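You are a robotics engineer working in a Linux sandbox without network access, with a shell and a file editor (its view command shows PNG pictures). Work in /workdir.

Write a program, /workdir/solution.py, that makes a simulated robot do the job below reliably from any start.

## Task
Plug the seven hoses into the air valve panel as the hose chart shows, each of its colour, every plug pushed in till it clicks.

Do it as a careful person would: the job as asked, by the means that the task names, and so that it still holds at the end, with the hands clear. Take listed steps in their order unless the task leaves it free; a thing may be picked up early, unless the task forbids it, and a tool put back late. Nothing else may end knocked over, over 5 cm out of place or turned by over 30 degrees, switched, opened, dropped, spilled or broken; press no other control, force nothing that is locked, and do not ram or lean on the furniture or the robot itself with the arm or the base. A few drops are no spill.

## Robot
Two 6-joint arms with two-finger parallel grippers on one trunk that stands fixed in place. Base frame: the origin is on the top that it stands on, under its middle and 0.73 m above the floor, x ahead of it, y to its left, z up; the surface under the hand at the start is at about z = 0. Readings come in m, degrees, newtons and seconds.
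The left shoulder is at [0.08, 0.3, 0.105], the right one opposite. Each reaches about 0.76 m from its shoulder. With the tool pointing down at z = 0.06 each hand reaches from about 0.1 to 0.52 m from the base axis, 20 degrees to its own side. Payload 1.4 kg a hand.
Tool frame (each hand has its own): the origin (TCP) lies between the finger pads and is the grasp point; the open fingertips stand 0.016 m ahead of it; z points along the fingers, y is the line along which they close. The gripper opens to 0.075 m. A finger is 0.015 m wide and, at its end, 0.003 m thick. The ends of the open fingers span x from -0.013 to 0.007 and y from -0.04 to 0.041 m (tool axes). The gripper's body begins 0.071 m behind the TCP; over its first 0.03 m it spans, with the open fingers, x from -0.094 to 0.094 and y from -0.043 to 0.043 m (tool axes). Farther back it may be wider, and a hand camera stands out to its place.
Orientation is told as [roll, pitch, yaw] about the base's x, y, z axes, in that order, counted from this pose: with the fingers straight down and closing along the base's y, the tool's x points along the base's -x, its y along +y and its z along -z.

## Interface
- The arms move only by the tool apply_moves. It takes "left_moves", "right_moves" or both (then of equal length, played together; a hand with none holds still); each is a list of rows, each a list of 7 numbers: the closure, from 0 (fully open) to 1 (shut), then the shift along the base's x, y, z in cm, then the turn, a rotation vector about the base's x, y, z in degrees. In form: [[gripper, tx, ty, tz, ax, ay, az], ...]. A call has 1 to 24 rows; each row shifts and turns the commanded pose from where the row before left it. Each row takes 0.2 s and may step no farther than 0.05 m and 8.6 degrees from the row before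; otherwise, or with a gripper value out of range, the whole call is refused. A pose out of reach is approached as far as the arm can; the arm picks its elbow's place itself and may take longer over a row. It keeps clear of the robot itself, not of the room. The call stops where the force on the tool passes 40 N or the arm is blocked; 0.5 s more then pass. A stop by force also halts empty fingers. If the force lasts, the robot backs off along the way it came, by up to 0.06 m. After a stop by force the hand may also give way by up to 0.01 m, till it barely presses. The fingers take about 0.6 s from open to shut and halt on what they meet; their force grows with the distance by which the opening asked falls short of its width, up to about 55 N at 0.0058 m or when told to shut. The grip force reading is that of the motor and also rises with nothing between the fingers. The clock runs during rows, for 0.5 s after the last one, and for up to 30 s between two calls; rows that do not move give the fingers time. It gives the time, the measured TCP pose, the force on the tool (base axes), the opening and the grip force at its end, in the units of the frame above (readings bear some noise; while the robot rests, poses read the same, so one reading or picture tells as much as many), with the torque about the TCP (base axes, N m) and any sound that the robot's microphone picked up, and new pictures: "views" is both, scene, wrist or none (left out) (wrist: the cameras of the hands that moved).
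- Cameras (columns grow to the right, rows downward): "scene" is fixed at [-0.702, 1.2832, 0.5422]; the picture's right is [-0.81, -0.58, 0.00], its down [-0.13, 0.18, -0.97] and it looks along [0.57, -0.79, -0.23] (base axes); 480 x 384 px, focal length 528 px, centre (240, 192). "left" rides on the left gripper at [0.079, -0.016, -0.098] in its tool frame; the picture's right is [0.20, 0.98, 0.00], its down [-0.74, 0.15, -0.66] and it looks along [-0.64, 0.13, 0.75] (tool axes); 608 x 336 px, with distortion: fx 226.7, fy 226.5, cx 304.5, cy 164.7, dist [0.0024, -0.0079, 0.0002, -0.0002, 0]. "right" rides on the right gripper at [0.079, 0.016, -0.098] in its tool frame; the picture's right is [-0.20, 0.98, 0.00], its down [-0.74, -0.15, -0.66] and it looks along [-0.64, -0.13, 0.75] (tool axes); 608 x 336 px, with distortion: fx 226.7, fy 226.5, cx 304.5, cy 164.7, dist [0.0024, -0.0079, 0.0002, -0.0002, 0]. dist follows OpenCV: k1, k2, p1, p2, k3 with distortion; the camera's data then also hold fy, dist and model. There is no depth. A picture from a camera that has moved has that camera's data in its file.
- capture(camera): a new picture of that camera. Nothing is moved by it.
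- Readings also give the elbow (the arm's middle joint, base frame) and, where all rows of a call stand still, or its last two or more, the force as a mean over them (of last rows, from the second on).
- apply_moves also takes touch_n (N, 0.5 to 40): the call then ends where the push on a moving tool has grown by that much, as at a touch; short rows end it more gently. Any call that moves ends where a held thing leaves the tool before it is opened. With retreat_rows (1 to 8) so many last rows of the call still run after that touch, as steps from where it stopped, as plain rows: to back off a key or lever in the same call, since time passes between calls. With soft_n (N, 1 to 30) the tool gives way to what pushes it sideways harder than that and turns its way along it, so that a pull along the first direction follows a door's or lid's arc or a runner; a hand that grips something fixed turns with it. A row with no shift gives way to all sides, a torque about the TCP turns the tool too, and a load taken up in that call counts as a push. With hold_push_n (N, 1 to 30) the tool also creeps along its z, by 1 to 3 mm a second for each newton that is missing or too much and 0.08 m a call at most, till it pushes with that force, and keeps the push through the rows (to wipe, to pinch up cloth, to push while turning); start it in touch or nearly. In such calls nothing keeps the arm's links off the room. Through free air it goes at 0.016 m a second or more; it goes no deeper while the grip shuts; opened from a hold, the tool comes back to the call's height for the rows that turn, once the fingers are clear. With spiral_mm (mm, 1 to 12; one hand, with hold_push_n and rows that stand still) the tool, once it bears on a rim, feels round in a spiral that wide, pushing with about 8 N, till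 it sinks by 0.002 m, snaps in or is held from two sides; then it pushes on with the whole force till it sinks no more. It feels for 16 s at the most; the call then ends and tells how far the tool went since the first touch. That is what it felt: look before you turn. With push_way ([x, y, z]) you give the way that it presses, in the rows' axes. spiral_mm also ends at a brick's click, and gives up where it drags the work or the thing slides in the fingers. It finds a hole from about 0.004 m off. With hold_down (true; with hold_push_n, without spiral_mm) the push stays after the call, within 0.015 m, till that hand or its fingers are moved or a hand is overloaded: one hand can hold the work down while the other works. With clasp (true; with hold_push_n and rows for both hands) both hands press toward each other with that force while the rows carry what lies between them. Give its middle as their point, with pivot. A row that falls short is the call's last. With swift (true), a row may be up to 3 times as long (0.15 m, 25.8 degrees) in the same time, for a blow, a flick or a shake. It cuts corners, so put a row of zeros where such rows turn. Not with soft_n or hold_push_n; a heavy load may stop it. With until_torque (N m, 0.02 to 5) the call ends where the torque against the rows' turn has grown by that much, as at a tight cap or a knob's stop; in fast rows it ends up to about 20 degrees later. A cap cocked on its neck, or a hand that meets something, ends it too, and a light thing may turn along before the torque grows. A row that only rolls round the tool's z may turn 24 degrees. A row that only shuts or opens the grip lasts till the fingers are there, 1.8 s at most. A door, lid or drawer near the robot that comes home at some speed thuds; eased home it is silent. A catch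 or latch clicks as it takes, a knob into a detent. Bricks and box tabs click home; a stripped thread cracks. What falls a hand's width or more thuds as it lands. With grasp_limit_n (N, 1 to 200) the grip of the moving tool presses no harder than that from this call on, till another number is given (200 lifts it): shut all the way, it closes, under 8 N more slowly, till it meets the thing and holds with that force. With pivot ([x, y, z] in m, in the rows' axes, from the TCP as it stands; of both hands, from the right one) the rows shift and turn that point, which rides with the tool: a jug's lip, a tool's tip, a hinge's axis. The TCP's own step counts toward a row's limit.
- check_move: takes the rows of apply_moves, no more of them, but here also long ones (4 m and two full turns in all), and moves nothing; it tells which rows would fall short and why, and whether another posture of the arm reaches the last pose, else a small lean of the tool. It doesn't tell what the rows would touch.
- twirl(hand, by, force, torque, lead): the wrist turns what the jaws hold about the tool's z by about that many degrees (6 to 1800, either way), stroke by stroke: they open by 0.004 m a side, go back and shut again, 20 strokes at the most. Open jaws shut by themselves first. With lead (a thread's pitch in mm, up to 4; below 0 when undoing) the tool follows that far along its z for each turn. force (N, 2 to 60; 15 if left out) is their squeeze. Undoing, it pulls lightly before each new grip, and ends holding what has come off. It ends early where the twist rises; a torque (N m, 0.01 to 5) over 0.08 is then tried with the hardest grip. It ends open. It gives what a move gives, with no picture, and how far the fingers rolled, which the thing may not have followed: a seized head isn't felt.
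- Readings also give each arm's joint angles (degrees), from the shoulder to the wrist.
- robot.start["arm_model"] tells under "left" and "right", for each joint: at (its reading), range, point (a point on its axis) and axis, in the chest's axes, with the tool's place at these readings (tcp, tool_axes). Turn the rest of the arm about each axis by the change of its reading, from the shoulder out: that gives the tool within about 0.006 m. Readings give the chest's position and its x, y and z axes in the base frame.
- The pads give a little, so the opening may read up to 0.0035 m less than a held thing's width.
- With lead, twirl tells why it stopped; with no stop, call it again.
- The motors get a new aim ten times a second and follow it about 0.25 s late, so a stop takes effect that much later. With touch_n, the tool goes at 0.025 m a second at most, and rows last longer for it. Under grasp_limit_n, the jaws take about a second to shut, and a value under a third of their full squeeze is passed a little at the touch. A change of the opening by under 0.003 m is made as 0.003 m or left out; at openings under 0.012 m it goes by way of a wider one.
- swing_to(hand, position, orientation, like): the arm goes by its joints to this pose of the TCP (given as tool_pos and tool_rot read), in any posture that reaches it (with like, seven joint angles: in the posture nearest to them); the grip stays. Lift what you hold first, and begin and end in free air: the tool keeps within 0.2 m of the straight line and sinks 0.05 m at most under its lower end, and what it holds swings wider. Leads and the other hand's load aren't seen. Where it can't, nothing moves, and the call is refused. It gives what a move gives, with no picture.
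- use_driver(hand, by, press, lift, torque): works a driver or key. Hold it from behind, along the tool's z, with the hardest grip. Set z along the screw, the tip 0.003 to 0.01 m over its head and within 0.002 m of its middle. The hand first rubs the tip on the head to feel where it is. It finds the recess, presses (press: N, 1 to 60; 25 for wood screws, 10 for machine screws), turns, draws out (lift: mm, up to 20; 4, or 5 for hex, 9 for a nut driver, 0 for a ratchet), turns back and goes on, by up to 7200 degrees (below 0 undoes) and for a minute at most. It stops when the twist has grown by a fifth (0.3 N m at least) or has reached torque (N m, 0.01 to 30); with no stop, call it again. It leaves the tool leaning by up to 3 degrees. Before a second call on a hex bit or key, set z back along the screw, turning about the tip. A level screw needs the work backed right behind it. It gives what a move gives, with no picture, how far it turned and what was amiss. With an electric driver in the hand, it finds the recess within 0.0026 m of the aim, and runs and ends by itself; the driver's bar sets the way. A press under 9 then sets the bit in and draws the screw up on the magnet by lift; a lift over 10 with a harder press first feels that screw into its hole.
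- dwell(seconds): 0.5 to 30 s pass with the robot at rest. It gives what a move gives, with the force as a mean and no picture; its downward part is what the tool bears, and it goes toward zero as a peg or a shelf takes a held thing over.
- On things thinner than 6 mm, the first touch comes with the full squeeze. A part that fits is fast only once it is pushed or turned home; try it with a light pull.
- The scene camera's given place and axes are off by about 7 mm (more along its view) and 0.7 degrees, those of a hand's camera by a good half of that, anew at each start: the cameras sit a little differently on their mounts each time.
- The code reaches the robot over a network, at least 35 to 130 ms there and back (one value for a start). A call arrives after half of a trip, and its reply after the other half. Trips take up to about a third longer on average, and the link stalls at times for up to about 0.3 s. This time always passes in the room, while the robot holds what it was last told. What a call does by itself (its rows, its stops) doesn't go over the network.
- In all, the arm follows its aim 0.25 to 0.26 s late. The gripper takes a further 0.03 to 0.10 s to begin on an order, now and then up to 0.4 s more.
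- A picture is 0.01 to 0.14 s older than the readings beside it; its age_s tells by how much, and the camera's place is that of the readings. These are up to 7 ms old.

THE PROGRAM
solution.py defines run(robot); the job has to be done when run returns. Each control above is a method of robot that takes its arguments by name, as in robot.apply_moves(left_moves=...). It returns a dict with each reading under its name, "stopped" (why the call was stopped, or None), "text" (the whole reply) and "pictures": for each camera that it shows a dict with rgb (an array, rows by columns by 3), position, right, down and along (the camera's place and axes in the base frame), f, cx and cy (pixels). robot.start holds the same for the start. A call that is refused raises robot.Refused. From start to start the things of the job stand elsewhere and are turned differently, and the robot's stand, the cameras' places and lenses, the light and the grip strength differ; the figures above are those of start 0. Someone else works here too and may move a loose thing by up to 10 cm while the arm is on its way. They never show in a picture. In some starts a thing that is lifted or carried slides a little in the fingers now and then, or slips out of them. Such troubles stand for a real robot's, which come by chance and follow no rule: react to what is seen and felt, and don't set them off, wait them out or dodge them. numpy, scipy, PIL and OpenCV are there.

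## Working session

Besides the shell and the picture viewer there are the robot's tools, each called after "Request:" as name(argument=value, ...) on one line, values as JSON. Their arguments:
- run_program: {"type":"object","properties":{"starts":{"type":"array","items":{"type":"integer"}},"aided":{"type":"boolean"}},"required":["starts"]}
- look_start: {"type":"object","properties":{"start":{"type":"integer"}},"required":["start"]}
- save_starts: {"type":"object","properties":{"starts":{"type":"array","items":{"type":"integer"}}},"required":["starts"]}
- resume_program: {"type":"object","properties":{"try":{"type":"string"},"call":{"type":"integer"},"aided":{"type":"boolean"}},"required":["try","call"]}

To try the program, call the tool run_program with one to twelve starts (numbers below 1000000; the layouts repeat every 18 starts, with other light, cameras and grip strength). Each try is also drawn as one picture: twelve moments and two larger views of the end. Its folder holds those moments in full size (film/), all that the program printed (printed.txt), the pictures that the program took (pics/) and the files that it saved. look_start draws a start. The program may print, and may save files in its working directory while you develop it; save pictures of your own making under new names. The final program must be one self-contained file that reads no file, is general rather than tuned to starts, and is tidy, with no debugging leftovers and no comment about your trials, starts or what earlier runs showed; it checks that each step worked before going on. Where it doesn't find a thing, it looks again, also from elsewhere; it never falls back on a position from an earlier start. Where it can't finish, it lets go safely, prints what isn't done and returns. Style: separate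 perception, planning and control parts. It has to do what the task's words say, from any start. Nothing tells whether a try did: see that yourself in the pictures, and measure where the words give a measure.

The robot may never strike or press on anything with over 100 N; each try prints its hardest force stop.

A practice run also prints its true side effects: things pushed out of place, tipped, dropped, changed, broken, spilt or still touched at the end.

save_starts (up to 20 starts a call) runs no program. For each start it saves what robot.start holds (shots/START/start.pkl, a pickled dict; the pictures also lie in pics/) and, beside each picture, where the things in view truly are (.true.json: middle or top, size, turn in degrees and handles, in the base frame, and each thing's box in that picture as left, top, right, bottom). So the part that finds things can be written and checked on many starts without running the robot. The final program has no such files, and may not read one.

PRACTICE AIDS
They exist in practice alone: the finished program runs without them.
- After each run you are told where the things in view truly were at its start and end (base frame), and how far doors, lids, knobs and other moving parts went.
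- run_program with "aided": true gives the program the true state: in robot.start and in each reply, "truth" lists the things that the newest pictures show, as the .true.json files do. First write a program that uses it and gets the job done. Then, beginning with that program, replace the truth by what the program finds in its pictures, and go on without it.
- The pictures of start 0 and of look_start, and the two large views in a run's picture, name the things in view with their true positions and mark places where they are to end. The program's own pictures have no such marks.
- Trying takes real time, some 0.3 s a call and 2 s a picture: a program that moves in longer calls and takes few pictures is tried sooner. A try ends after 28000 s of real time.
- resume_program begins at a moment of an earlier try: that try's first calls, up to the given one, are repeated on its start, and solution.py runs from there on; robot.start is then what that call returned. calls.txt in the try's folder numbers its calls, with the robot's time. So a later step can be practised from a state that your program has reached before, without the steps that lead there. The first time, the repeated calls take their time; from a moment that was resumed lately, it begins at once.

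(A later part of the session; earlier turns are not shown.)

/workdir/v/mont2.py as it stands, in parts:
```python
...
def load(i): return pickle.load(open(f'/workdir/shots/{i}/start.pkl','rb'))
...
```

```bash
cd /workdir; cat src/c_track.py; cat dev/mk.sh dev/sh.sh dev/lg.sh dev/ed.py v/p.sh
```

```text
# ======================================================================================
# Perception: edges, the gripper and the panel
# ======================================================================================

def edge_normals(view, points, tangents, outward):
    """Picture positions of edge points and the unit normals that point outward there."""
    pixels = view.project(points)
    along = view.project(points + 1e-4 * tangents) - pixels
    normals = unit(np.stack([-along[:, 1], along[:, 0]], 1))
    side = ((view.project(points + 1e-4 * outward) - pixels) * normals).sum(1)
    return pixels, normals * np.where(side < 0, -1, 1)[:, None]


def find_edges(image, pixels, normals, reach):
    """Offset and strength of the steepest rise of the image along each normal."""
    steps = np.arange(-reach - 1, reach + 1.01, 0.5)
    along = np.stack([-normals[:, 1], normals[:, 0]], 1)
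    line = pixels[:, None] + steps[:, None] * normals[:, None]
    profile = sum(map_coordinates(image, (line + k * along[:, None]).T[::-1], order=1, mode="nearest").T
                  for k in (-0.7, 0.0, 0.7)) / 3
    slope = profile[:, 2:] - profile[:, :-2]
    best = (slope[:, 1:-1] * (1 - 0.4 * (steps[2:-2] / reach) ** 2)).argmax(1) + 1
    before, peak, after = (slope[np.arange(len(slope)), best + k] for k in (-1, 0, 1))
    fraction = np.clip(0.5 * (before - after) / np.minimum(before - 2 * peak + after, -1e-6), -1, 1)
    return steps[best + 1] + 0.5 * fraction, peak * (np.abs(fraction) < 1)


def best_shift(image, pixels, normals, reach, cap):
    """The shift of the whole outline that lays it on the most rising edges."""
    smooth = cv2.GaussianBlur(image, (0, 0), 1.2)
    gy, gx = np.gradient(smooth)
    shifts = grid(*[np.arange(-reach, reach + 1, 1 if reach < 10 else 2)] * 2)
    spots = np.clip(np.rint(pixels).astype(int) + shifts[:, None], 0, np.array(image.shape[::-1]) - 1)
    x, y = spots[..., 0], spots[..., 1]
    rise = gx[y, x] * normals[:, 0] + gy[y, x] * normals[:, 1]
    return shifts[np.clip(rise, -cap, cap).sum(1).argmax()]


def robust_step(residual, x, prior_information, scale, noise):
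    """A few Gauss-Newton steps on pixel residuals; also returns what the picture alone tells."""
    steps = np.eye(len(x)) * 1e-6
    errors = residual(x)
    jacobian = np.stack([(residual(x + step) - errors) / 1e-6 for step in steps], 1)
    change = np.zeros(len(x))
    for _ in range(6):
        weights = 1 / (1 + ((errors + jacobian @ change) / scale) ** 2) ** 2 / noise ** 2
        information = jacobian.T @ (weights[:, None] * jacobian)
        change = -np.linalg.solve(information + prior_information,
                                  jacobian.T @ (weights * errors) + prior_information @ x)
    return x + change, information, errors + jacobian @ change


def fit_camera(view, image, outline, covariance, reaches, least_rise, shift_reach):
    """Moves the camera so that a known outline falls on the picture's edges.

    outline(view) gives points, tangents and the directions in which the image gets brighter.
    Returns the twist, its information, and which outline points found their edge.
    """
    prior, twist = np.linalg.inv(covariance), np.zeros(6)
    information, matched = np.zeros((6, 6)), np.zeros(0, bool)
    for reach in (None,) * (shift_reach > 3) + tuple(reaches):
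        current = view.at(view.pose.moved(twist))
        points, tangents, outward = outline(current)
        if len(points) < 12:
            return twist, np.zeros((6, 6)), np.zeros(len(points), bool)
        pixels, normals = edge_normals(current, points, tangents, outward)
        if reach is None:
            found = np.ones(len(points), bool)
            targets = pixels + best_shift(image, pixels, normals, shift_reach, least_rise)
        else:
            offsets, rise = find_edges(image, pixels, normals, reach)
            found, targets = rise > least_rise, pixels + offsets[:, None] * normals

        def residual(t):
            return ((view.at(view.pose.moved(t)).project(points) - targets) * normals).sum(1)[found]

        scale = 50.0 if reach is None else 0.35 * reach + 0.1
        twist, information, errors = robust_step(residual, twist, prior, scale, 20.0 if reach is None else 0.7)
        matched = found.copy()
        matched[found] = np.abs(errors) < 0.7
    return twist, information, matched


def finger_outline(side, opening):
    """Edge points of both fingers in the tool frame."""
    mirror = np.array([1, 1 if side == "left" else -1, 1])
    points, tangents, outward = [], [], []
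    for sign, corners in zip((-1, 1), FINGER_OUTLINES):
        corners = corners + [0, sign * opening / 2, 0]
        inner = corners.mean(0)
        for k, (a, b) in enumerate(zip(corners, corners[1:])):
            count = {1: 3, 2: 1}.get(k, 10)
            for t in np.arange(1, count + 1) / (count + 1):
                points.append(a + t * (b - a))
                tangents.append(unit(b - a))
                outward.append(points[-1] - inner)
    return np.array(points) * mirror, np.array(tangents) * mirror, np.array(outward) * mirror


def gripper_horizon(view, side, opening):
    """Zero at the pixels that the gripper covers; the view's pose is given in the tool frame."""
    mirror = np.array([1, 1 if side == "left" else -1, 1])
    roots = (np.array([(-10, -24, -100), (-60, 0, -70)]), np.array([(8, 23, -100), (8, -36, -80), (-3, -36, -66),
                                                                    (-60, 0, -66)]))
    shapes = [np.vstack([corners, root * MM]) + [0, sign * opening / 2, 0]
              for sign, corners, root in zip((-1, 1), FINGER_OUTLINES, roots)]
    shapes.append(np.array([(-25, -46, -66), (-25, 46, -66), (8, 46, -100), (8, -46, -100)]) * MM)
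    mask = np.zeros(view.grey.shape, np.uint8)
    for shape in shapes:
        cv2.fillPoly(mask, [np.rint(view.project(shape * mirror)).astype(np.int32)], 1)
    return np.where(cv2.dilate(mask, np.ones((3, 3), np.uint8)) > 0, 0, np.inf)


def panel_outline(eye, filled=()):
    """Edge points of the panel that an eye at this place in the panel's frame can see."""
    points, tangents, outward = [], [], []
    for rectangle in (*BLOCKS, PLATE):
        is_plate = rectangle is PLATE
        for k, level in enumerate(rectangle):
            axis, sign = k // 2, 2 * (k % 2) - 1
            if is_plate and (k == 0 or (eye[axis] - level) * sign > 0):
                continue
            start, end = rectangle[2 - 2 * axis:4 - 2 * axis]
            for t in np.arange(start + 0.005, end - 0.004, 0.009):
                point = np.array([level, level, PLATE_TOP if is_plate else BLOCK_TOP])
                point[1 - axis] = t
                points.append(point)
                tangents.append(np.eye(3)[1 - axis])
                outward.append(np.eye(3)[axis] * (sign if is_plate else -sign))
    radial = np.array([heading(a) for a in np.arange(12) * math.pi / 6])
    around = np.cross(UP, radial)
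    for number, place in SOCKETS.items():
        if number not in filled:
            ring = np.r_[place, COLLAR_MID] + COLLAR_RING * radial
            normals = unit(np.cross(around, ring - eye))
            normals *= np.sign((normals * radial).sum(1))[:, None]
            points += list(ring + COLLAR_ROUND * normals)
            tangents += list(around)
            outward += list(normals)
    points = np.array(points)
    seen = first_hit(panel_boxes(filled, 0.0008), eye, points - eye) >= 1
    return points[seen], np.array(tangents)[seen], np.array(outward)[seen]


def track_panel(view, covariance, filled=()):
    """Corrects a view, given in the panel's frame, by the panel's edges."""
    covered = (view.colours.max(0) > 0.5) | (view.horizon == 0)
    view = view.cut_off(np.where(cv2.dilate(covered.astype(np.uint8), np.ones((5, 5), np.uint8)), 0, np.inf))

    def outline(current):
        points, tangents, outward = panel_outline(current.pose.p, filled)
        keep = current.shows(points)
        return points[keep], tangents[keep], outward[keep]

    distance = max(np.linalg.norm(view.pose.p), 0.12)
    spread = math.sqrt(np.trace(covariance[:3, :3]) / distance ** 2 + np.trace(covariance[3:, 3:]))
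    shift_reach = int(min(2 * spread * view.focal[0], 36))
    reaches = (8, 6, 4, 3, 2, 2) if shift_reach > 12 else (4, 3, 2, 2)
    return fit_camera(view, view.grey, outline, covariance, reaches, 7.0, shift_reach)


def search_panel(view):
    """The panel's likeliest x, y and yaw in one view, with a score, by its light blocks on the dark plate."""
    cell, corner, shape, half = 0.004, np.array([-0.1, -0.75]), (230, 375), 56
    level = grid(corner[0] + cell * np.arange(shape[0]), corner[1] + cell * np.arange(shape[1]), [BLOCK_TOP])
    light = view.sample(np.log(view.grey + 10), level).reshape(shape)
    shown = view.shows(level).reshape(shape).astype(np.float32)
    mean = cv2.GaussianBlur(light * shown, (0, 0), 8) / (cv2.GaussianBlur(shown, (0, 0), 8) + 1e-3)
    light = np.clip(light - mean, -0.2, 0.2) * shown
    offsets = grid(*[cell * np.arange(-half, half + 1)] * 2, [0.0])
    holes = cKDTree(np.vstack([*SOCKETS.values(), BUTTONS]))
    best = (0.0, None)
    for yaw in np.radians(np.arange(-32, 33, 4)):
        local = offsets @ turn(UP * yaw)
        inside = box_distance(local, np.c_[np.vstack([PLATE, BLOCKS]), [[-1, 1]] * (len(BLOCKS) + 1)]) < 0
        bright = inside[:, 1:].any(1) & (holes.query(local[:, :2])[0] > 0.008)
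        pattern = (bright - bright[inside[:, 0]].mean()) * inside[:, 0]
        scores = cv2.matchTemplate(light, pattern.reshape(2 * half + 1, -1).astype(np.float32), cv2.TM_CCORR)
        if scores.max() > best[0]:
            place = corner + cell * (np.array(np.unravel_index(scores.argmax(), scores.shape)) + half)
            best = (float(scores.max()), np.r_[place, yaw])
    return best


def find_chart_dots(view, panel):
    """Where green spots of the right size lie behind the panel, in its frame."""
    red, green, blue = view.rgb.astype(float).transpose(2, 0, 1)
    mask = (green > 1.35 * red + 5) & (green > 1.15 * blue) & (view.horizon > 0)
    _, _, stats, centres = cv2.connectedComponentsWithStats(mask.astype(np.uint8))
    places = view.on_level(centres[1:], DOT_HEIGHT)
    areas = stats[1:, cv2.CC_STAT_AREA] * (view.depth(places) / view.focal[0]) ** 2
    return [dot for dot, area in zip(panel.local(places), areas)
            if 1.5e-4 < area < 9e-4 and PLATE[1] < dot[0] < 0.4 and abs(dot[1]) < 0.5]


class Calibration:
    """Kalman filter for where the panel, the tools and the hand cameras truly are.

    Its state: the panel's x, y and yaw, and for each arm the joints' offsets, their sag under
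    gravity, the camera's place on its mount, a shift of the whole arm, and a rest that fades as
    the arm moves on.
    """

    SPREADS = np.r_[[0.03] * 6, [0.002] * 6, [0.003] * 3, [0.006] * 3, [0.003] * 3, [0.0004] * 3, [0.0025] * 6]
    OFFSET, SAG, MOUNT = slice(0, 6), slice(6, 12), slice(12, 18)
    SHIFT, DRIFT, SLACK = slice(18, 21), slice(21, 24), slice(24, 30)

    def __init__(self, kinematics, mounts):
        self.kinematics, self.mounts = kinematics, mounts
        self.state = np.zeros(3 + 2 * len(self.SPREADS))
        self.covariance = np.diag(np.r_[np.zeros(3), self.SPREADS, self.SPREADS] ** 2)
        self.last_q = {}
        for side, arm in kinematics.items():
            # In the middle of its reach an arm reads its position well, whatever its joints' offsets.
            middle = Pose(arm.base * [1, 1, 0] + [0.33, 0, 0.11], np.diag([-1.0, 1.0, -1.0]))
            _, at, axes = arm.chain(arm.inverse(middle))
            mix = np.eye(len(self.state))
            mix[self._span(side), self._span(side)][self.SHIFT, self.OFFSET] = -np.cross(axes, middle.p - at).T
            self.covariance = mix @ self.covariance @ mix.T

    def _span(self, side):
        first = 3 + SIDES.index(side) * len(self.SPREADS)
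        return slice(first, first + len(self.SPREADS))

    @property
    def panel(self):
        return Pose(np.r_[self.state[:2], 0.0], turn(UP * self.state[2]))

    def mount(self, side):
        return self.mounts[side].moved(self.state[self._span(side)][self.MOUNT])

    def _joint_error(self, side, q):
        x = self.state[self._span(side)]
        return np.degrees(x[self.OFFSET] + x[self.SLACK] + x[self.SAG] * self.kinematics[side].gravity_torques(q))

    def _shift(self, side):
        x = self.state[self._span(side)]
        return x[self.SHIFT] + x[self.DRIFT]

    def tool(self, side, q):
        """The tool's true pose at these joint readings."""
        return self.kinematics[side].forward(q + self._joint_error(side, q)).shifted(self._shift(side))

    def joints(self, side, tool):
        """The joint readings at which the tool truly has this pose, or None."""
        q = self.kinematics[side].inverse(tool.shifted(-self._shift(side)))
        return None if q is None else q - self._joint_error(side, q - self._joint_error(side, q))

    def margin(self, side, tool):
        """Degrees that the joints keep from their limits at this pose; quick and rough."""
        q = self.kinematics[side].inverse(tool.shifted(-self._shift(side)))
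        offsets = np.degrees(self.state[self._span(side)][self.OFFSET])
        return -90.0 if q is None else self.kinematics[side].margin(q - offsets)

    def camera(self, side, q):
        return self.tool(side, q) @ self.mount(side)

    def arm_moved(self, side, q):
        travel = np.abs(q - self.last_q.get(side, q)).max()
        self.last_q[side] = q
        rest = np.arange(self.DRIFT.start, self.SLACK.stop)
        index, keep = self._span(side).start + rest, math.exp(-travel / 30)
        self.state[index] *= keep
        self.covariance[index] *= keep
        self.covariance[:, index] *= keep
        self.covariance[index, index] += (1 - keep ** 2) * self.SPREADS[rest] ** 2

    def strained(self, side):
        """A copy that allows for this arm being bent by a push."""
        other = copy.copy(self)
        other.state, other.covariance = self.state.copy(), self.covariance.copy()
        slack = self._span(side).start + np.arange(self.SLACK.start, self.SLACK.stop)
        other.covariance[slack, slack] += 0.008 ** 2
        return other

    def place_panel(self, place):
        """Starts the panel's estimate anew."""
        self.state[:3] = place
        self.covariance[:3], self.covariance[:, :3] = 0, 0
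        self.covariance[:3, :3] = np.diag([0.025, 0.025, 0.05]) ** 2

    def _update(self, jacobian, twist, information, floor):
        """Takes in a fitted twist; the fit had this filter's own spread as its prior."""
        spread = jacobian @ self.covariance @ jacobian.T
        evidence = (information + np.linalg.inv(spread)) @ twist
        soften = np.linalg.inv(np.eye(6) + information @ np.diag(np.repeat(floor, 3) ** 2))
        information, evidence = soften @ information, soften @ evidence
        gain = self.covariance @ jacobian.T @ np.linalg.inv(np.eye(6) + information @ spread)
        self.state += gain @ evidence
        self.covariance -= gain @ information @ jacobian @ self.covariance
        self.covariance = (self.covariance + self.covariance.T) / 2

    def see_fingers(self, side, view, opening):
        """Learns the camera's place on its mount from the open fingers."""
        jacobian = np.zeros((6, len(self.state)))
        jacobian[:, self._span(side)][:, self.MOUNT] = np.eye(6)
        spread = jacobian @ self.covariance @ jacobian.T
        outline, mount = finger_outline(side, opening), self.mount(side)
        image = 250 * np.log(view.grey + 150)
        starts = [np.zeros(6)] + [s * np.sqrt(np.diag(spread)) * (np.arange(6) == k)
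                                  for k in range(3) for s in (-1.5, 1.5)]
        fits = []
        for start in starts:
            twist, _, matched = fit_camera(view.at(mount.moved(start)), image, lambda _: outline, spread,
                                           (12, 8, 5, 3, 2), 6.0, 0)
            fits.append((matched.mean(), start + twist))
            if matched.mean() > 0.85:
                break
        share, twist = max(fits, key=lambda fit: fit[0])
        if share < 0.6:
            return False
        _, information, _ = fit_camera(view.at(mount.moved(twist)), image, lambda _: outline, spread, (2,), 6.0, 0)
        self._update(jacobian, twist, information, (1e-4, 1e-3))
        return True

    def see_panel(self, side, q, view, filled):
        """Learns from the panel's edges in a hand camera's picture; returns how many matched."""
        panel, tool, camera = self.panel, self.tool(side, q), self.camera(side, q)
        _, at, axes = self.kinematics[side].chain(q)
        by_joint = np.vstack([np.cross(axes, camera.p - at).T, axes.T])
        jacobian = np.zeros((6, len(self.state)))
        jacobian[:2, :2] = -np.eye(2)
        jacobian[:, 2] = -np.r_[np.cross(UP, camera.p - panel.p), UP]
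        jacobian[:, self._span(side)] = np.hstack([
            by_joint, by_joint * self.kinematics[side].gravity_torques(q), np.kron(np.eye(2), tool.R),
            np.eye(6)[:, :3], np.eye(6)[:, :3], by_joint])
        jacobian = np.kron(np.eye(2), panel.R.T) @ jacobian
        spread = jacobian @ self.covariance @ jacobian.T
        twist, information, matched = track_panel(view.at(panel.inverse() @ camera), spread, filled)
        if matched.sum() < 45 or matched.mean() < 0.45:
            return 0
        self._update(jacobian, twist, information, (1e-4, 4e-4))
        return int(matched.sum())
#!/bin/bash
# mk.sh LIMIT [run call] : build solution.py with the tracer
cd /workdir; cat src/*.py dev/trace.py > solution.py
if [ -n "$2" ]; then echo "LIMIT=$1; RESUME=('$2',$3)" >> solution.py; else echo "LIMIT=$1; RESUME=None" >> solution.py; fi
python3 -c "import ast;ast.parse(open('/workdir/solution.py').read())"; python3 -m pyflakes src/../solution.py 2>/dev/null | grep undefined
exit 0
#!/bin/bash
# short log: sh.sh run [from] [n]
grep -E "plug_in|TROUBLE|STOP|REFUSED|Error|scan ->| take [lr]|stand_up| insert [0-9]|put_down|snap|pop|thud|survey|END" /workdir/runs/$1/dev.txt | awk -v f=${2:-0} '{n=substr($1,2)+0; if(n>=f)print}' | sed -E "s/Hose\(colour=//; s/sockets=//; s/ \| p\[[^]]*\]//; s/ +/ /g; s/\| tool.*lean/lean/; s/real.*//" | cut -c1-${W:-140} | head -${3:-200}
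#!/bin/bash
# lg.sh run [from] [n]
grep -v -e "travel ->" -e "look moved" -e "changed by as much" -e "the force on the tool chan" /workdir/runs/$1/dev.txt | awk -v f=${2:-0} '{n=substr($1,2)+0; if(n>=f)print}' | cut -c1-${W:-175} | head -${3:-200}
def sub(p,*pairs):
    s=open(p).read()
    for a,b in zip(pairs[::2],pairs[1::2]):
        assert s.count(a)==1,(p,a,s.count(a)); s=s.replace(a,b)
    open(p,'w').write(s)
def between(p,a,b,new):
    s=open(p).read(); i=s.index(a); j=s.index(b,i) if b else len(s); open(p,'w').write(s[:i]+new+s[j:])
A,B,C,Dd,E_,F,G,H,I=['/workdir/src/'+n+'.py' for n in 'a_model b_geometry c_track d_plug e_world f_plan g_arm h_hand i_job'.split()]
#!/bin/bash
# p.sh run ncols scale crop calls... 
r=$(ls -d /workdir/runs/$1* | head -1); nc=$2; sc=$3; crop=$4; shift 4; f=""
for n in "$@"; do p=$(ls $r/p*.jpg | awk -v n=$n -F/ 'substr($NF,2,4)+0>=n{print;exit}'); if [ "$crop" = "-" ]; then f="$f $p"; else f="$f $p:$crop"; fi; done
python3 /workdir/v/show.py /workdir/v/a.png $nc $sc $f
```

```bash
cd /workdir; ls runs/031_start2 | head -30; ls runs/031_start2/film; for s in 2 0 16 5; do echo == $s; dev/sh.sh 031_start$s; done
```

```text
calls.txt
ck_12.pkl
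ck_159.pkl
ck_176.pkl
ck_205.pkl
ck_241.pkl
ck_243.pkl
ck_43.pkl
ck_77.pkl
dev.txt
film
film.png
flex.pkl
held.pkl
lens.pkl
nudge.pkl
p0002_left.jpg
p0005_right.jpg
p0008_left.jpg
p0010_left.jpg
p0012_left.jpg
p0014_left.jpg
p0017_left.jpg
p0021_left.jpg
p0027_left.jpg
p0030_left.jpg
p0033_left.jpg
p0036_left.jpg
p0046_left.jpg
p0048_left.jpg
00_0s.png
01_17s.png
02_50s.png
03_71s.png
04_102s.png
05_123s.png
06_159s.png
07_188s.png
08_233s.png
09_282s.png
10_352s.png
11_411s.png
== 2
[12] survey -> [4, 4, 6] dot True (23.4s)
[12] plug_in ==== ('red', (12, 14)), None, 0.0) sim 26 
[12] take left red [427. 272. 6.] ax[-1.5 -9.9 -0. ] sc 1.00 phi 170 along -11.0 lean 10
[16] STOP stopped in row 6 (left hand): the force on the tool changed by as much
[19] stand_up [ 20. 162.] sense 1 slope 25 end 80
[27] insert 5 [376. 157. 70.] h -93 lean 6 land [408. 272. 10.]
[40] > heard: snap
[43] plug_in ==== ('red', (12, 14)), None, 0.0) sim 82 
[50] scan -> red [394. 229. 9.] ax[-6.7 6.9 -2.7] sc 0.82 (29.9s)
[50] take left red [394. 229. 9.] ax[-6.7 6.9 -2.7] sc 0.82 phi 0 along -11.0 lean 24
[54] STOP stopped in row 6 (left hand): the force on the tool changed by as much
[57] STOP stopped in row 7 (left hand): the force on the tool changed by as much
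[60] STOP stopped in row 7 (left hand): the force on the tool changed by as much
[62] stand_up [ 80. 144.] sense -1 slope 25 end 80
[71] TROUBLE measure_held the plug does not sit well in the fingers
[71] put_down [436. 259. 70.] h 90 lean 0
[77] plug_in ==== ('red', (12, 14)), None, 0.4) sim 146 
[81] scan -> red [421. 225. 6.] ax[-0.1 -9.7 -2.4] sc 0.96 (9.6s)
[81] take left red [421. 225. 6.] ax[-0.1 -9.7 -2.4] sc 0.96 phi 50 along -11.0 lean 36
[85] STOP stopped in row 6 (left hand): the force on the tool changed by as much
[88] insert 12 [387. -4. 71.] h 30 lean 38 land None
[156] > heard: snap
[159] plug_in ==== ('red', (12, 14)), 5, 0.4) sim 244 
[159] take left red [376. 155. 52.] ax[ -0. -0. -10.] sc 1.00 phi 70 along -5.0 lean 20
[168] > heard: pop
[168] insert 14 [462. 18. 67.] h -75 lean 17 land None
[170] put_down [227. -2. 70.] h -30 lean 0
[174] TROUBLE plug_in the plug could not be brought upright
[176] plug_in ==== ('red', (12, 14)), None, 0.8) sim 275 
[180] scan -> red [248. -6. 17.] ax[-3.8 7.7 -5.1] sc 0.91 (12.4s)
[182] take right red [248. -6. 17.] ax[-3.8 7.7 -5.1] sc 0.91 phi 140 along -11.0 lean 44
[187] STOP stopped in row 3 (right hand): the force on the tool changed by as muc
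[194] STOP stopped in row 5 (right hand): the force on the tool changed by as muc
[196] stand_up [-105. -36.] sense 1 slope 55 end 70
[199] TROUBLE measure_held the plug does not sit well in the fingers
[199] put_down [225. -2. 70.] h 150 lean 0
[205] plug_in ==== ('red', (12, 14)), None, 1.2000000000000002) sim 338 
[209] scan -> red [242. 11. 14.] ax[-0.4 9. -4.3] sc 0.97 (11.4s)
[209] take right red [242. 11. 14.] ax[-0.4 9. -4.3] sc 0.97 phi 150 along -11.0 lean 45
[214] STOP stopped in row 6 (right hand): the force on the tool changed by as muc
[218] STOP stopped in row 5 (right hand): the force on the tool changed by as muc
[222] STOP stopped in row 5 (right hand): the force on the tool changed by as muc
[224] stand_up [-105. -12.] sense 1 slope 40 end 70
[227] stand_up [-105. -36.] sense 1 slope 25 end 70
[235] put_down [225. -1. 70.] h 120 lean 0
[239] TROUBLE plug_in the plug could not be brought upright
[241] plug_in ==== ('red', (12, 14)), 12, 1.6) sim 402 
[241] take right red [390. -1. 52.] ax[ -0. -0. -10.] sc 1.00 phi 70 along -11.0 lean 20
[243] TROUBLE joints a pose is out of reach
[243] END sim 411 
== 0
[10] survey -> [4, 7, 7] dot True (16.0s)
[10] plug_in ==== ('red', (12, 14)), None, 0.0) sim 21 
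[11] take left red [429. 199. 7.] ax[ 3.1 -9.5 -0. ] sc 0.95 phi 170 along -11.0 lean 10
[15] STOP stopped in row 6 (left hand): the force on the tool changed by as much
[19] STOP stopped in row 6 (left hand): the force on the tool changed by as much
[22] stand_up [ -3. 162.] sense 1 slope 25 end 80
[30] insert 1 [283. -34. 72.] h -105 lean 10 land [201. 107. 10.]
[45] > heard: snap
[48] plug_in ==== ('red', (12, 14)), None, 0.0) sim 92 
[52] scan -> red [157. 69. 8.] ax[-9.7 1. -2.3] sc 0.92 (18.9s)
[54] take right red [157. 69. 8.] ax[-9.7 1. -2.3] sc 0.92 phi 170 along -11.0 lean 8
[61] stand_up [-105. -60.] sense 1 slope 25 end 80
[70] insert 12 [ 387. -100. 74.] h -0 lean 10 land None
[83] > heard: snap
[86] plug_in ==== ('red', (12, 14)), 1, 0.0) sim 169 
[86] take right red [283. -36. 52.] ax[ -0. -0. -10.] sc 1.00 phi 90 along -5.0 lean 0
[95] > heard: pop
[95] insert 14 [460. -83. 66.] h 120 lean 2 land None
[108] > heard: snap
[111] plug_in ==== ('red', (11, 13)), None, 0.0) sim 206 
[113] take left red [472. 216. 6.] ax[ 4.1 -9.1 -0. ] sc 0.96 phi 170 along -11.0 lean 10
[117] STOP stopped in row 6 (left hand): the force on the tool changed by as much
[120] stand_up [ 20. 162.] sense 1 slope 25 end 70
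[128] insert 13 [460. 49. 71.] h -91 lean 22 land [460. 166. 10.]
[143] > heard: snap
[146] plug_in ==== ('red', (11, 13)), None, 0.0) sim 264 
[157] scan -> red [521. 134. 15.] ax[-2.6 8.5 -4.5] sc 0.66| truth d[ -60. -222. 35.] tilt 1 (est 63) (46.4s)
[158] take right red [521. 134. 15.] ax[-2.6 8.5 -4.5] sc 0.66 phi 10 along -11.0 lean 38
[161] TROUBLE joints a pose is out of reach
[163] plug_in ==== ('red', (11, 13)), None, 0.4) sim 306 
[168] scan -> red [502. 148. 9.] ax[-1.5 9.7 -2. ] sc 0.91| truth d[ -41. -236. 40.] tilt 1 (est 79) (21.8s)
[168] TROUBLE plug_in no red plug can be reached
[168] plug_in ==== ('red', (11, 13)), 13, 0.8) sim 320 
[168] take left red [461. 46. 52.] ax[ -0. -0. -10.] sc 1.00 phi 70 along -5.0 lean 20
[175] insert 13 [460. 50. 65.] h -75 lean 21 land [504. 205. 10.]
[176] > heard: pop
[222] > heard: snap
[225] END sim 390 
== 16
[13] survey -> [4, 4, 6] dot True (27.6s)
[13] plug_in ==== ('red', (12, 14)), None, 0.0) sim 29 
[13] take left red [357. 551. 6.] ax[-1.6 -9.9 -0.1] sc 1.00 phi 0 along -11.0 lean 2
[17] STOP stopped in row 5 (left hand): the force on the tool changed by as much
[20] stand_up [ 94. 144.] sense -1 slope 25 end 80
[28] insert 5 [322. 401. 71.] h 103 lean 19 land [381. 508. 10.]
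[42] > heard: snap
[45] plug_in ==== ('red', (12, 14)), None, 0.0) sim 88 
[51] scan -> red [379. 531. 9.] ax[ 9.2 2.5 -3. ] sc 0.74 (25.5s)
[51] take left red [379. 531. 9.] ax[ 9.2 2.5 -3. ] sc 0.74 phi 130 along -11.0 lean 32
[61] TROUBLE take the fingers did not close on the plug's body
[63] plug_in ==== ('red', (12, 14)), None, 0.4) sim 118 
[68] scan -> red [402. 560. 9.] ax[ 8.4 5.3 -1.5] sc 0.93 (15.7s)
[68] take left red [402. 560. 9.] ax[ 8.4 5.3 -1.5] sc 0.93 phi 170 along -11.0 lean 5
[76] stand_up [ 80. 144.] sense 1 slope 25 end 80
[85] insert 12 [338. 245. 61.] h -124 lean 3 land None
[99] > heard: snap
[102] plug_in ==== ('red', (12, 14)), 5, 0.4) sim 179 
[102] take left red [322. 403. 52.] ax[ -0. -0. -10.] sc 1.00 phi 80 along -5.0 lean 10
[110] > heard: pop
[110] insert 14 [410. 263. 68.] h 90 lean 11 land None
[124] > heard: snap
[127] plug_in ==== ('red', (11, 13)), None, 0.0) sim 221 
[127] take left red [464. 524. 6.] ax[-1.8 -9.8 -0. ] sc 0.99 phi 0 along -11.0 lean 11
[131] STOP stopped in row 4 (left hand): the force on the tool changed by as much
[134] stand_up [109. 144.] sense -1 slope 25 end 80
[142] insert 13 [407. 394. 69.] h 87 lean 9 land [376. 511. 10.]
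[157] > heard: snap
[160] plug_in ==== ('red', (11, 13)), None, 0.0) sim 269 
[168] scan -> red [362. 458. 9.] ax[-9.6 1.2 -2.7] sc 0.80 (33.6s)
[168] take left red [362. 458. 9.] ax[-9.6 1.2 -2.7] sc 0.80 phi 0 along -11.0 lean 21
[172] STOP stopped in row 6 (left hand): the force on the tool changed by as much
[176] STOP stopped in row 5 (left hand): the force on the tool changed by as much
[180] STOP stopped in row 3 (left hand): the force on the tool changed by as much
[182] stand_up [ -3. 162.] sense -1 slope 25 end 90
[190] insert 11 [336. 289. 71.] h 57 lean 15 land None
[204] > heard: snap
[207] plug_in ==== ('yellow', (5, 10)), None, 0.0) sim 347 
[207] take left yellow [315. 556. 7.] ax[ 0.9 -10. -0.1] sc 1.00 phi 0 along -11.0 lean 1
[211] STOP stopped in row 5 (left hand): the force on the tool changed by as much
[214] stand_up [ -3. 162.] sense -1 slope 25 end 80
[222] insert 5 [321. 400. 71.] h 72 lean 18 land [286. 533. 10.]
[237] > heard: snap
[240] END sim 397 
== 5
[26] survey -> [4, 4, 6] dot True (77.6s)
[26] plug_in ==== ('red', (12, 14)), None, 0.0) sim 58 
[26] take left red [408. 369. 6.] ax[ 3.6 -9.3 -0. ] sc 1.00 phi 0 along -11.0 lean 4
[31] STOP stopped in row 6 (left hand): the force on the tool changed by as much
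[34] stand_up [ 94. 144.] sense -1 slope 25 end 80
[42] insert 5 [375. 253. 71.] h 88 lean 9 land [435. 359. 10.]
[56] > heard: snap
[59] plug_in ==== ('red', (12, 14)), None, 0.0) sim 120 
[64] scan -> red [461. 309. 10.] ax[ 8.5 -5. -1.5] sc 0.91| truth d[-0. 1. -1.] tilt 74 (est 81) (18.8s)
[64] take left red [461. 309. 10.] ax[ 8.5 -5. -1.5] sc 0.91 phi 150 along -11.0 lean 21
[77] stand_up [ 80. 144.] sense 1 slope 55 end 80
[85] insert 12 [392. 100. 68.] h -110 lean 20 land None
[102] > heard: snap
[105] plug_in ==== ('red', (12, 14)), 5, 0.0) sim 188 
[105] take left red [375. 254. 52.] ax[ -0. -0. -10.] sc 1.00 phi 70 along -5.0 lean 20
[111] > heard: pop
[111] insert 14 [461. 116. 68.] h -90 lean 13 land None
[124] > heard: snap
[127] plug_in ==== ('red', (11, 13)), None, 0.0) sim 215 
[127] take left red [509. 373. 6.] ax[-2.1 -9.8 0. ] sc 0.97 phi 0 along -11.0 lean 5
[133] STOP stopped in row 7 (left hand): the force on the tool changed by as much
[136] stand_up [ 94. 144.] sense -1 slope 25 end 80
[144] insert 13 [459. 243. 66.] h 88 lean 7 land [460. 364. 10.]
[157] > heard: snap
[160] plug_in ==== ('red', (11, 13)), None, 0.0) sim 271 
[163] TROUBLE run the left arm was held up
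[163] plug_in ==== ('red', (11, 13)), None, 0.4) sim 281 
[167] scan -> red [472. 367. 10.] ax[-5.3 8.1 -2.5] sc 0.97| truth d[ -11. -254. 40.] tilt 0 (est 75) (12.3s)
[167] take left red [472. 367. 10.] ax[-5.3 8.1 -2.5] sc 0.97 phi 10 along -11.0 lean 5
[174] TROUBLE take the fingers did not close on the plug's body
[176] plug_in ==== ('red', (11, 13)), None, 0.8) sim 304 
[185] scan -> red [405. 372. 9.] ax[-4.3 8.8 -1.8] sc 0.85| truth d[ 57. -259. 41.] tilt 0 (est 80) (35.7s)
[185] take left red [405. 372. 9.] ax[-4.3 8.8 -1.8] sc 0.85 phi 0 along -11.0 lean 12
[191] stand_up [ 80. 144.] sense -1 slope 25 end 90
[200] insert 11 [389. 140. 74.] h 42 lean 8 land None
[244] > heard: snap
[247] END sim 409 
```

View /workdir/runs/031_start16/film.png

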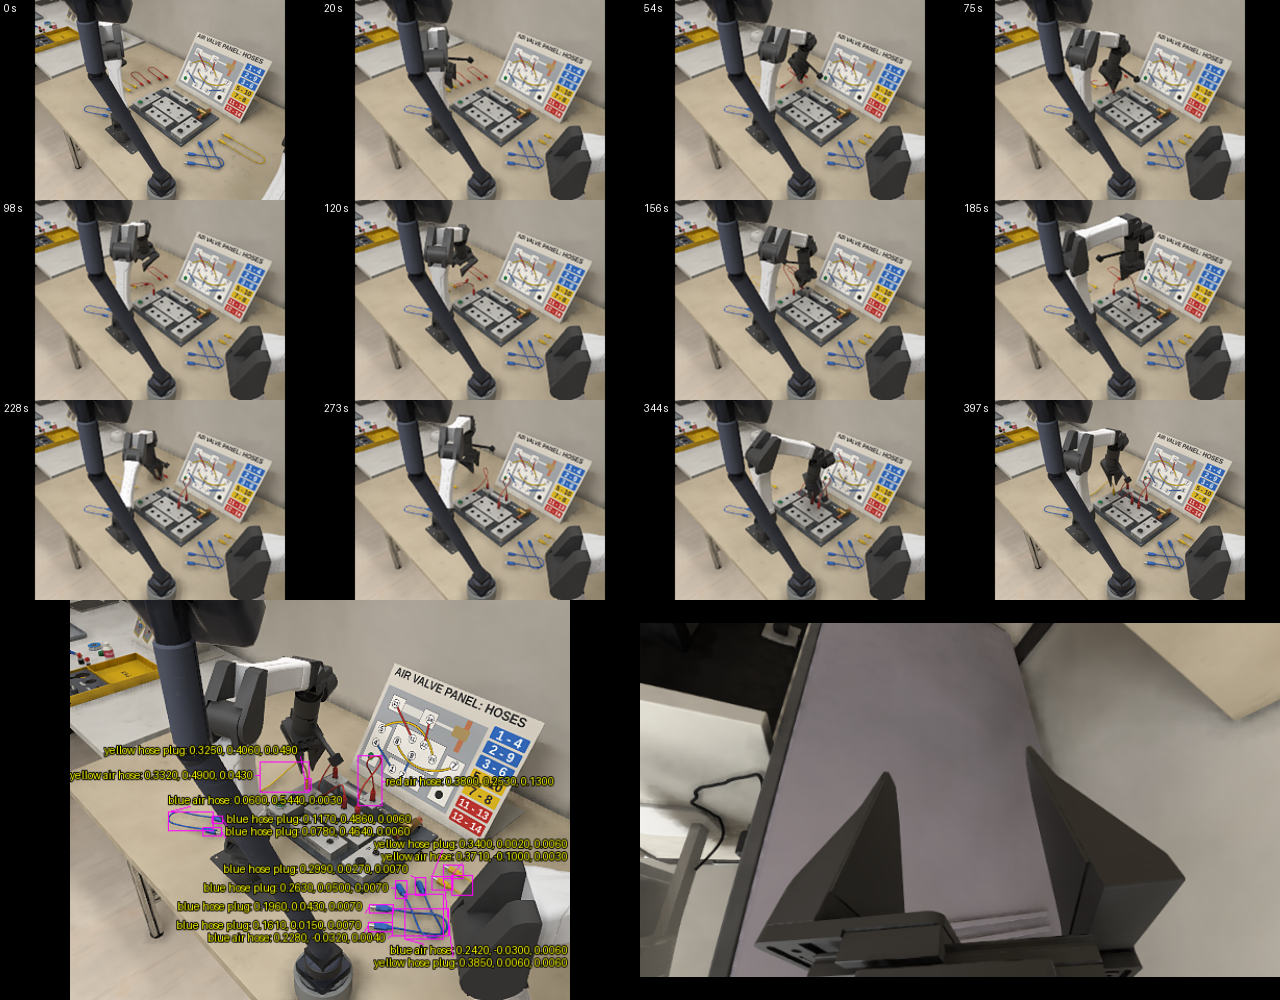

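```bash
cd /workdir; cat v/show.py; cat dev/lib.py; cat dev/t10.py; ls dev
```

```text
import cv2,numpy as np,sys
# usage: show.py out ncols scale files...   (wrist pictures are turned upright)
out,nc,sc=sys.argv[1],int(sys.argv[2]),float(sys.argv[3])
ims=[]
for f in sys.argv[4:]:
    crop=None
    if ':' in f: f,c=f.split(':'); crop=list(map(int,c.split(',')))
    im=cv2.imread(f)
    if crop: im=im[crop[1]:crop[3],crop[0]:crop[2]]
    if 'scene' not in f and ('left' in f or 'right' in f): im=im[::-1,::-1]
    im=cv2.resize(im,None,fx=sc,fy=sc,interpolation=cv2.INTER_CUBIC if sc>1 else cv2.INTER_AREA)
    cv2.putText(im,f.split('/')[-1][:-4],(3,12),0,0.45,(0,255,0),1)
    ims.append(im)
h=max(i.shape[0] for i in ims); w=max(i.shape[1] for i in ims)
ims=[np.pad(i,((0,h-i.shape[0]),(0,w-i.shape[1]),(0,0))) for i in ims]
while len(ims)%nc: ims.append(np.zeros_like(ims[0]))
cv2.imwrite(out,np.vstack([np.hstack(ims[k:k+nc]) for k in range(0,len(ims),nc)]))
import pickle,glob,sys,time,json
exec(''.join(open(f).read() for f in sorted(glob.glob('/workdir/src/[a-z]_*.py'))))
np.set_printoptions(suppress=True,precision=2,linewidth=170)
def rq(r,h): return np.delete(np.array(r[h+'_joint angles']),2)
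def rpose(r,h): return Pose(np.array(r[h+'_tool_pos']),Rotation.from_euler('xyz',r[h+'_tool_rot'],degrees=True).as_matrix()@np.diag([-1.,1,-1]))
import types
_m=types.ModuleType('<run_path>'); _m.__dict__.update(globals()); sys.modules['<run_path>']=_m
def loadck(p): return pickle.load(open('/workdir/runs/'+p,'rb'))
def calls(run): return {c[0]:c for c in pickle.load(open(f'/workdir/runs/{run}/calls.pkl','rb'))}
def zoom(view,centre,half,sc,marks=(),flip=True):
    "crop around a 3D point; marks = list of (points3d, bgr)"
    c=np.rint(view.project(centre)).astype(int); hw,hh=(half,half) if np.isscalar(half) else half
    M=np.array([[sc,0,-(c[0]-hw)*sc+(sc-1)/2],[0,sc,-(c[1]-hh)*sc+(sc-1)/2]],float)
    im=cv2.warpAffine(np.ascontiguousarray(view.rgb[...,::-1]),M,(int(2*hw*sc),int(2*hh*sc)),flags=cv2.INTER_CUBIC)
    for pts,col in marks:
        for p in view.project(np.atleast_2d(pts)):
            q=M@np.r_[p,1]; cv2.circle(im,(int(round(q[0])),int(round(q[1]))),1,col,-1)
    return im[::-1,::-1].copy() if flip else im
def plugpts(view,P):
    pts=plug_outline(view,P)[0]
    ring=np.array([heading(a) for a in np.arange(12)*np.pi/6])*STEM_RADIUS+UP*STEM_END
    return P.apply(np.vstack([pts,ring]))
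def held_at(p,phi):
    a=np.array([math.cos(phi),0,math.sin(phi)]); y=np.array([0,1.,0]); return Pose(np.array(p,float),np.column_stack([np.cross(y,a),y,a]))
def survey(s):
    st,o=pickle.load(open(glob.glob(f'/workdir/runs/0[12][019]_start{s}/survey.pkl')[0],'rb'))
    kin={h:Kinematics(h,st['arm_model'][h],st['chest position']) for h in SIDES}
    mounts={h:read_pose(st,h).inverse()@View(st['pictures'][h]).pose for h in SIDES}
    cal=Calibration(kin,mounts)
    for h in SIDES: assert cal.see_fingers(h,View(st['pictures'][h]),0.075)
    V=[];T={}
    for h,q,w,pic,tr in o:
        v=View(pic); v=v.cut_off(gripper_horizon(v.at(cal.mount(h)),h,w)); V.append((h,q,v))
        for t in tr: T[(t['name'],tuple(np.round(t['centre'],2)))]=t
    return st,cal,V,list(T.values())
def calibrated(s):
    st,cal,V,T=survey(s); cal.state,cal.covariance,cal.last_q=pickle.load(open('/workdir/dev/cals.pkl','rb'))[s]
    W=[]
    for h,q,v in V:
        cal.arm_moved(h,q); cal.see_panel(h,q,v,()); W.append(v.at(cal.camera(h,q)))
    return st,cal,W,T
def loadall(f):
    out=[]
    with open(f,'rb') as h:
        while True:
            try: out.append(pickle.load(h))
            except EOFError: return out
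def revive(v):
    w=View(dict(rgb=v.rgb,right=v.pose.R[:,0],down=v.pose.R[:,1],along=v.pose.R[:,2],position=v.pose.p,f=v.focal[0],fy=v.focal[1],cx=v.centre[0],cy=v.centre[1],dist=v.dist))
    return w.cut_off(np.where(v.horizon,np.inf,0)) if v.horizon.dtype==bool else w.cut_off(v.horizon)
exec(open('dev/lib.py').read())
PL=pickle.load(open('dev/plugs.pkl','rb'))
D=math.degrees
def step(w,hose,plugs,sockets,anchor,tag):
    cal=w.calibration; t=time.time(); P=Planner(w,hose)
    cost,g=P.grasp(plugs,None)
    if g is None: print('   ',tag,hose,'NONE',[p.pose.p.round(2) for p in plugs]); return
    o=w.partner(g.plug); w.forget(g.plug,o); P=Planner(w,hose)
    q=cal.joints(g.side,g.tool); c2,sw=P.swivel(g.side,g.held,q); c3,ins=P.insertion(g.side,g.held,g.outlet,q); held=g.held; ws=''
    if c2<c3:
        tool,held,tip=sw.pose(w,g.held,1.0); c3,ins=P.insertion(g.side,held,g.outlet,cal.joints(g.side,tool))
        ws='| wall %s %.0f>%.0f'%((sw.spot[:2]*1000).round(),D(sw.slope),D(sw.angle))
        if anchor: ws+=' sl %.0f %.0f'%(1000*w.held_slack(anchor,*sw.pose(w,g.held,0)[:2],g.outlet),1000*w.held_slack(anchor,tool,held,g.outlet))
    if ins is None: print('   ',tag,hose,'NOINS'); return
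    if V or cost>(6.5 if anchor else 10): print('   ',tag,hose.colour[0],'%.1f'%cost,g.side[0],'phi %.0f'%(D(hold_angle(g.held))),ws,'| ins',ins.socket,'%.1f'%c3,'h %.0f'%(D(math.atan2(ins.closing[1],ins.closing[0]))-90),('land %s'%(None if ins.landing is None else (cal.panel.local(ins.landing)[:2]*1000).round())) if not anchor else 'sl %.0f'%(1000*w.held_slack(anchor,ins.tool(w,held),held,g.outlet)),'%.1fs'%(time.time()-t))
    w.seated[ins.socket]=hose
    return ins
V=sys.argv[1]=='v'
for s in map(int,sys.argv[2:]):
    st,cal,W,T=calibrated(s); w=World(cal)
    dots=[d for v in W for d in find_chart_dots(v,cal.panel)]
    w.dot=np.median(dots,0) if dots else None
    w.plugs=[Plug(c,Pose(p,R)) for c,p,R in PL[s]]
    print('==',s,cal.panel.p,len(dots),w.dot,len(w.plugs),len(w.pairs()))
    job=Job.__new__(Job); job.world=w
    for hose in CHART:
        ins=step(w,hose,w.loose(hose.colour),0,None,'1')
        if ins is not None and ins.landing is not None:
            way=unit((ins.landing-w.mouth(ins.socket))*(1,1,0))
            step(w,hose,[Plug(hose.colour,plug_pose(ins.landing,way-0.25*UP))],[n for n in hose.sockets if n not in w.seated],ins.socket,'2')
            if ins.socket not in hose.sockets and len(w.ends(hose))==2:
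                del w.seated[ins.socket]
                step(w,hose,[Plug(hose.colour,w.seat(ins.socket))],[n for n in hose.sockets if n not in w.seated],w.ends(hose)[0],'3')
        for n in w.ends(hose): del w.seated[n]
        for n in hose.sockets: w.seated[n]=hose
ba.py
ba2.py
ba3.py
ba4.py
base.py
cals.pkl
cam.py
e1.py
e2.py
e3.py
e_drag.py
e_fric.py
e_lean.py
e_nudge.py
e_spiral.py
ed.py
err1.py
fing.py
first.pkl
fr.py
harness.py
heldset.pkl
kin.py
lg.sh
lib.py
map.py
mk.sh
plugs.pkl
sh.sh
src_030
t1.py
t10.py
t11.py
t12.py
t13.py
t14.py
t15.py
t16.py
t17.py
t18.py
t2.py
t3.py
t4.py
t5.py
t6.py
t7.py
t8.py
t9.py
tab.py
trace.py
x1.py
x10.py
x11.py
x12.py
x13.py
x2.py
x3.py
x4.py
x5.py
x6.py
x7.py
x8.py
x9.py
xlib.py
```

```bash
cd /workdir; sed -n '160,165p' runs/031_start5/calls.txt | cut -c1-300; awk '{n=substr($1,2)+0; if(n>=157&&n<=166)print}' runs/031_start5/dev.txt | cut -c1-200; echo; awk '{n=substr($1,2)+0; if(n>=159&&n<=171)print}' runs/031_start2/dev.txt | cut -c1-200; grep -h find_again runs/031*/dev.txt | awk '{print $1,$4}' | tr '\n' ' '
```

```text
160 271.3 s apply_moves
161 275.4 s apply_moves
162 275.5 s capture
163 281.0 s apply_moves
164 282.8 s apply_moves
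165 282.9 s capture
[157]    > heard: snap
[157]   press -> (0.014, 20) tip [ -4.8  -1.  -20.8] tilt [-1.4 -0.1] F [-0.2 -0.8 23.7] w 11.9 (8.0s)
[158]   press -> (0.013, 0) tip [ -1.3  -1.5 -15.4] tilt [-0.5 -0.3] F [-2.4 -0.2  1.8] w 11.9 (4.4s)
[160]  insert -> True (76.8s)
[160] plug_in ==== (Hose(colour='red', sockets=(11, 13)), None, 0.0) sim 271 real 728 pics 40
[161]   travel -> left [483. 344. 110.] h 96 lean 0 F [-3.5 -1.  -1.7] (6.1s)
[163]     TROUBLE run the left arm was held up
[163] plug_in ==== (Hose(colour='red', sockets=(11, 13)), None, 0.4) sim 281 real 742 pics 41
[164]   travel -> left [464. 431. 110.] h -24 lean 26 F [2.9 1.7 0.9] (2.6s)
[166]   travel -> left [517. 448. 110.] h 108 lean 26 F [-2.7 -0.7 -0.4] (5.9s)

[159]  insert -> True (207.1s)
[159] plug_in ==== (Hose(colour='red', sockets=(12, 14)), 5, 0.4) sim 244 real 637 pics 29
[159]  take left red [376. 155.  52.] ax[ -0.  -0. -10.] sc 1.00 | p[ 2.2  0.  15.2] phi 70 along -5.0 | tool [376. 159.  67.] h -90 lean 20
[161]   travel -> left [376. 169. 111.] h -90 lean 20 F [-0.3 -0.8  1.1] (10.8s)
[162]   find_again -> True red [376. 157.  52.] ax[-0.1  1.2 -9.9] sc 1.00 drop 0.0 err [  1.7 -11.1 -40.3]  
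[164]   find_again -> True red [376. 156.  52.] ax[-0.3  2.5 -9.7] sc 1.00 drop 0.0 err [-1.5 -3.4 -2.5]  (1.5s)
[166]   find_again -> True red [376. 156.  52.] ax[-0.3  1.8 -9.8] sc 1.00 drop 0.0 err [-1.4  2.   0.3]  (1.9s)
[168]   > heard: pop
[168]  take -> p[ 2.9 -0.  14.8] phi 73 along -4.8 w 11.7 (36.8s)
[168]  insert 14 [462.  18.  67.] h -75 lean 17 land None
[169]   travel -> left [467.  19.  95.] h -75 lean 17 F [-4.5  3.2 -1.5] (10.5s)
[170]   look moved [ 0.6  2.2 -0.8]
[170]   measure_held -> p[ 1.2  0.5 15.8] phi 83 along -5.4 w 11.7  
[170]  insert -> False (12.2s)
[170]  put_down [227.  -2.  70.] h -30 lean 0
[171]   travel -> left [227.  -2.  70.] h -30 lean 0 F [ 1.1 -0.2  1.3] (17.9s)
[13] True [16] True [20] True [57] True [59] True [89] True [91] True [93] True [115] True [118] True [161] True [170] True [173] True [15] True [18] True [53] True [56] True [60] False [70] True [72] True [74] True [106] True [108] True [129] True [132] True [170] True [173] True [177] True [209] True [212] True [14] True [17] False [52] True [55] True [58] True [83] True [86] True [162] True [164] True [166] True [185] True [188] True [191] True [212] True [215] True [219] True [243] True [29] True [32] True [66] True [68] True [70] True [107] True [109] True [131] True [134] True [169] True [173] False [187] True [189] True 
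```

```bash
cd /workdir; python3 - <<'E'
import json,glob,collections
c=collections.Counter()
for f in glob.glob('shots/*/pics/*.true.json'):
    d=json.load(open(f)); 
    for t in (d if isinstance(d,list) else d.get('things',d)): c[t['name']]+=1
print(c)
f=glob.glob('shots/0/pics/*scene*.true.json')[0]; d=json.load(open(f))
for t in d:
    if 'hose' not in t['name']: print(t)
E
ls runs/031_start5 | grep -v jpg; cat runs/031_start5/printed.txt | head; cat runs/*/dev.txt 2>/dev/null | grep -c "no longer where"
```

```text
Counter({'blue hose plug': 255, 'yellow hose plug': 213, 'blue air hose': 141, 'yellow air hose': 108, 'red hose plug': 69, 'red air hose': 66, 'hose chart': 3})
calls.txt
ck_105.pkl
ck_127.pkl
ck_160.pkl
ck_163.pkl
ck_176.pkl
ck_247.pkl
ck_26.pkl
ck_59.pkl
dev.txt
film
film.png
flex.pkl
held.pkl
lens.pkl
nudge.pkl
pics
printed.txt
solution.py
Hose 11-13: the left arm was held up; trying again.
Hose 11-13: the fingers did not close on the plug's body; trying again.
0Traceback (most recent call last):
  File "<stdin>", line 9, in <module>
TypeError: string indices must be integers, not 'str'
```

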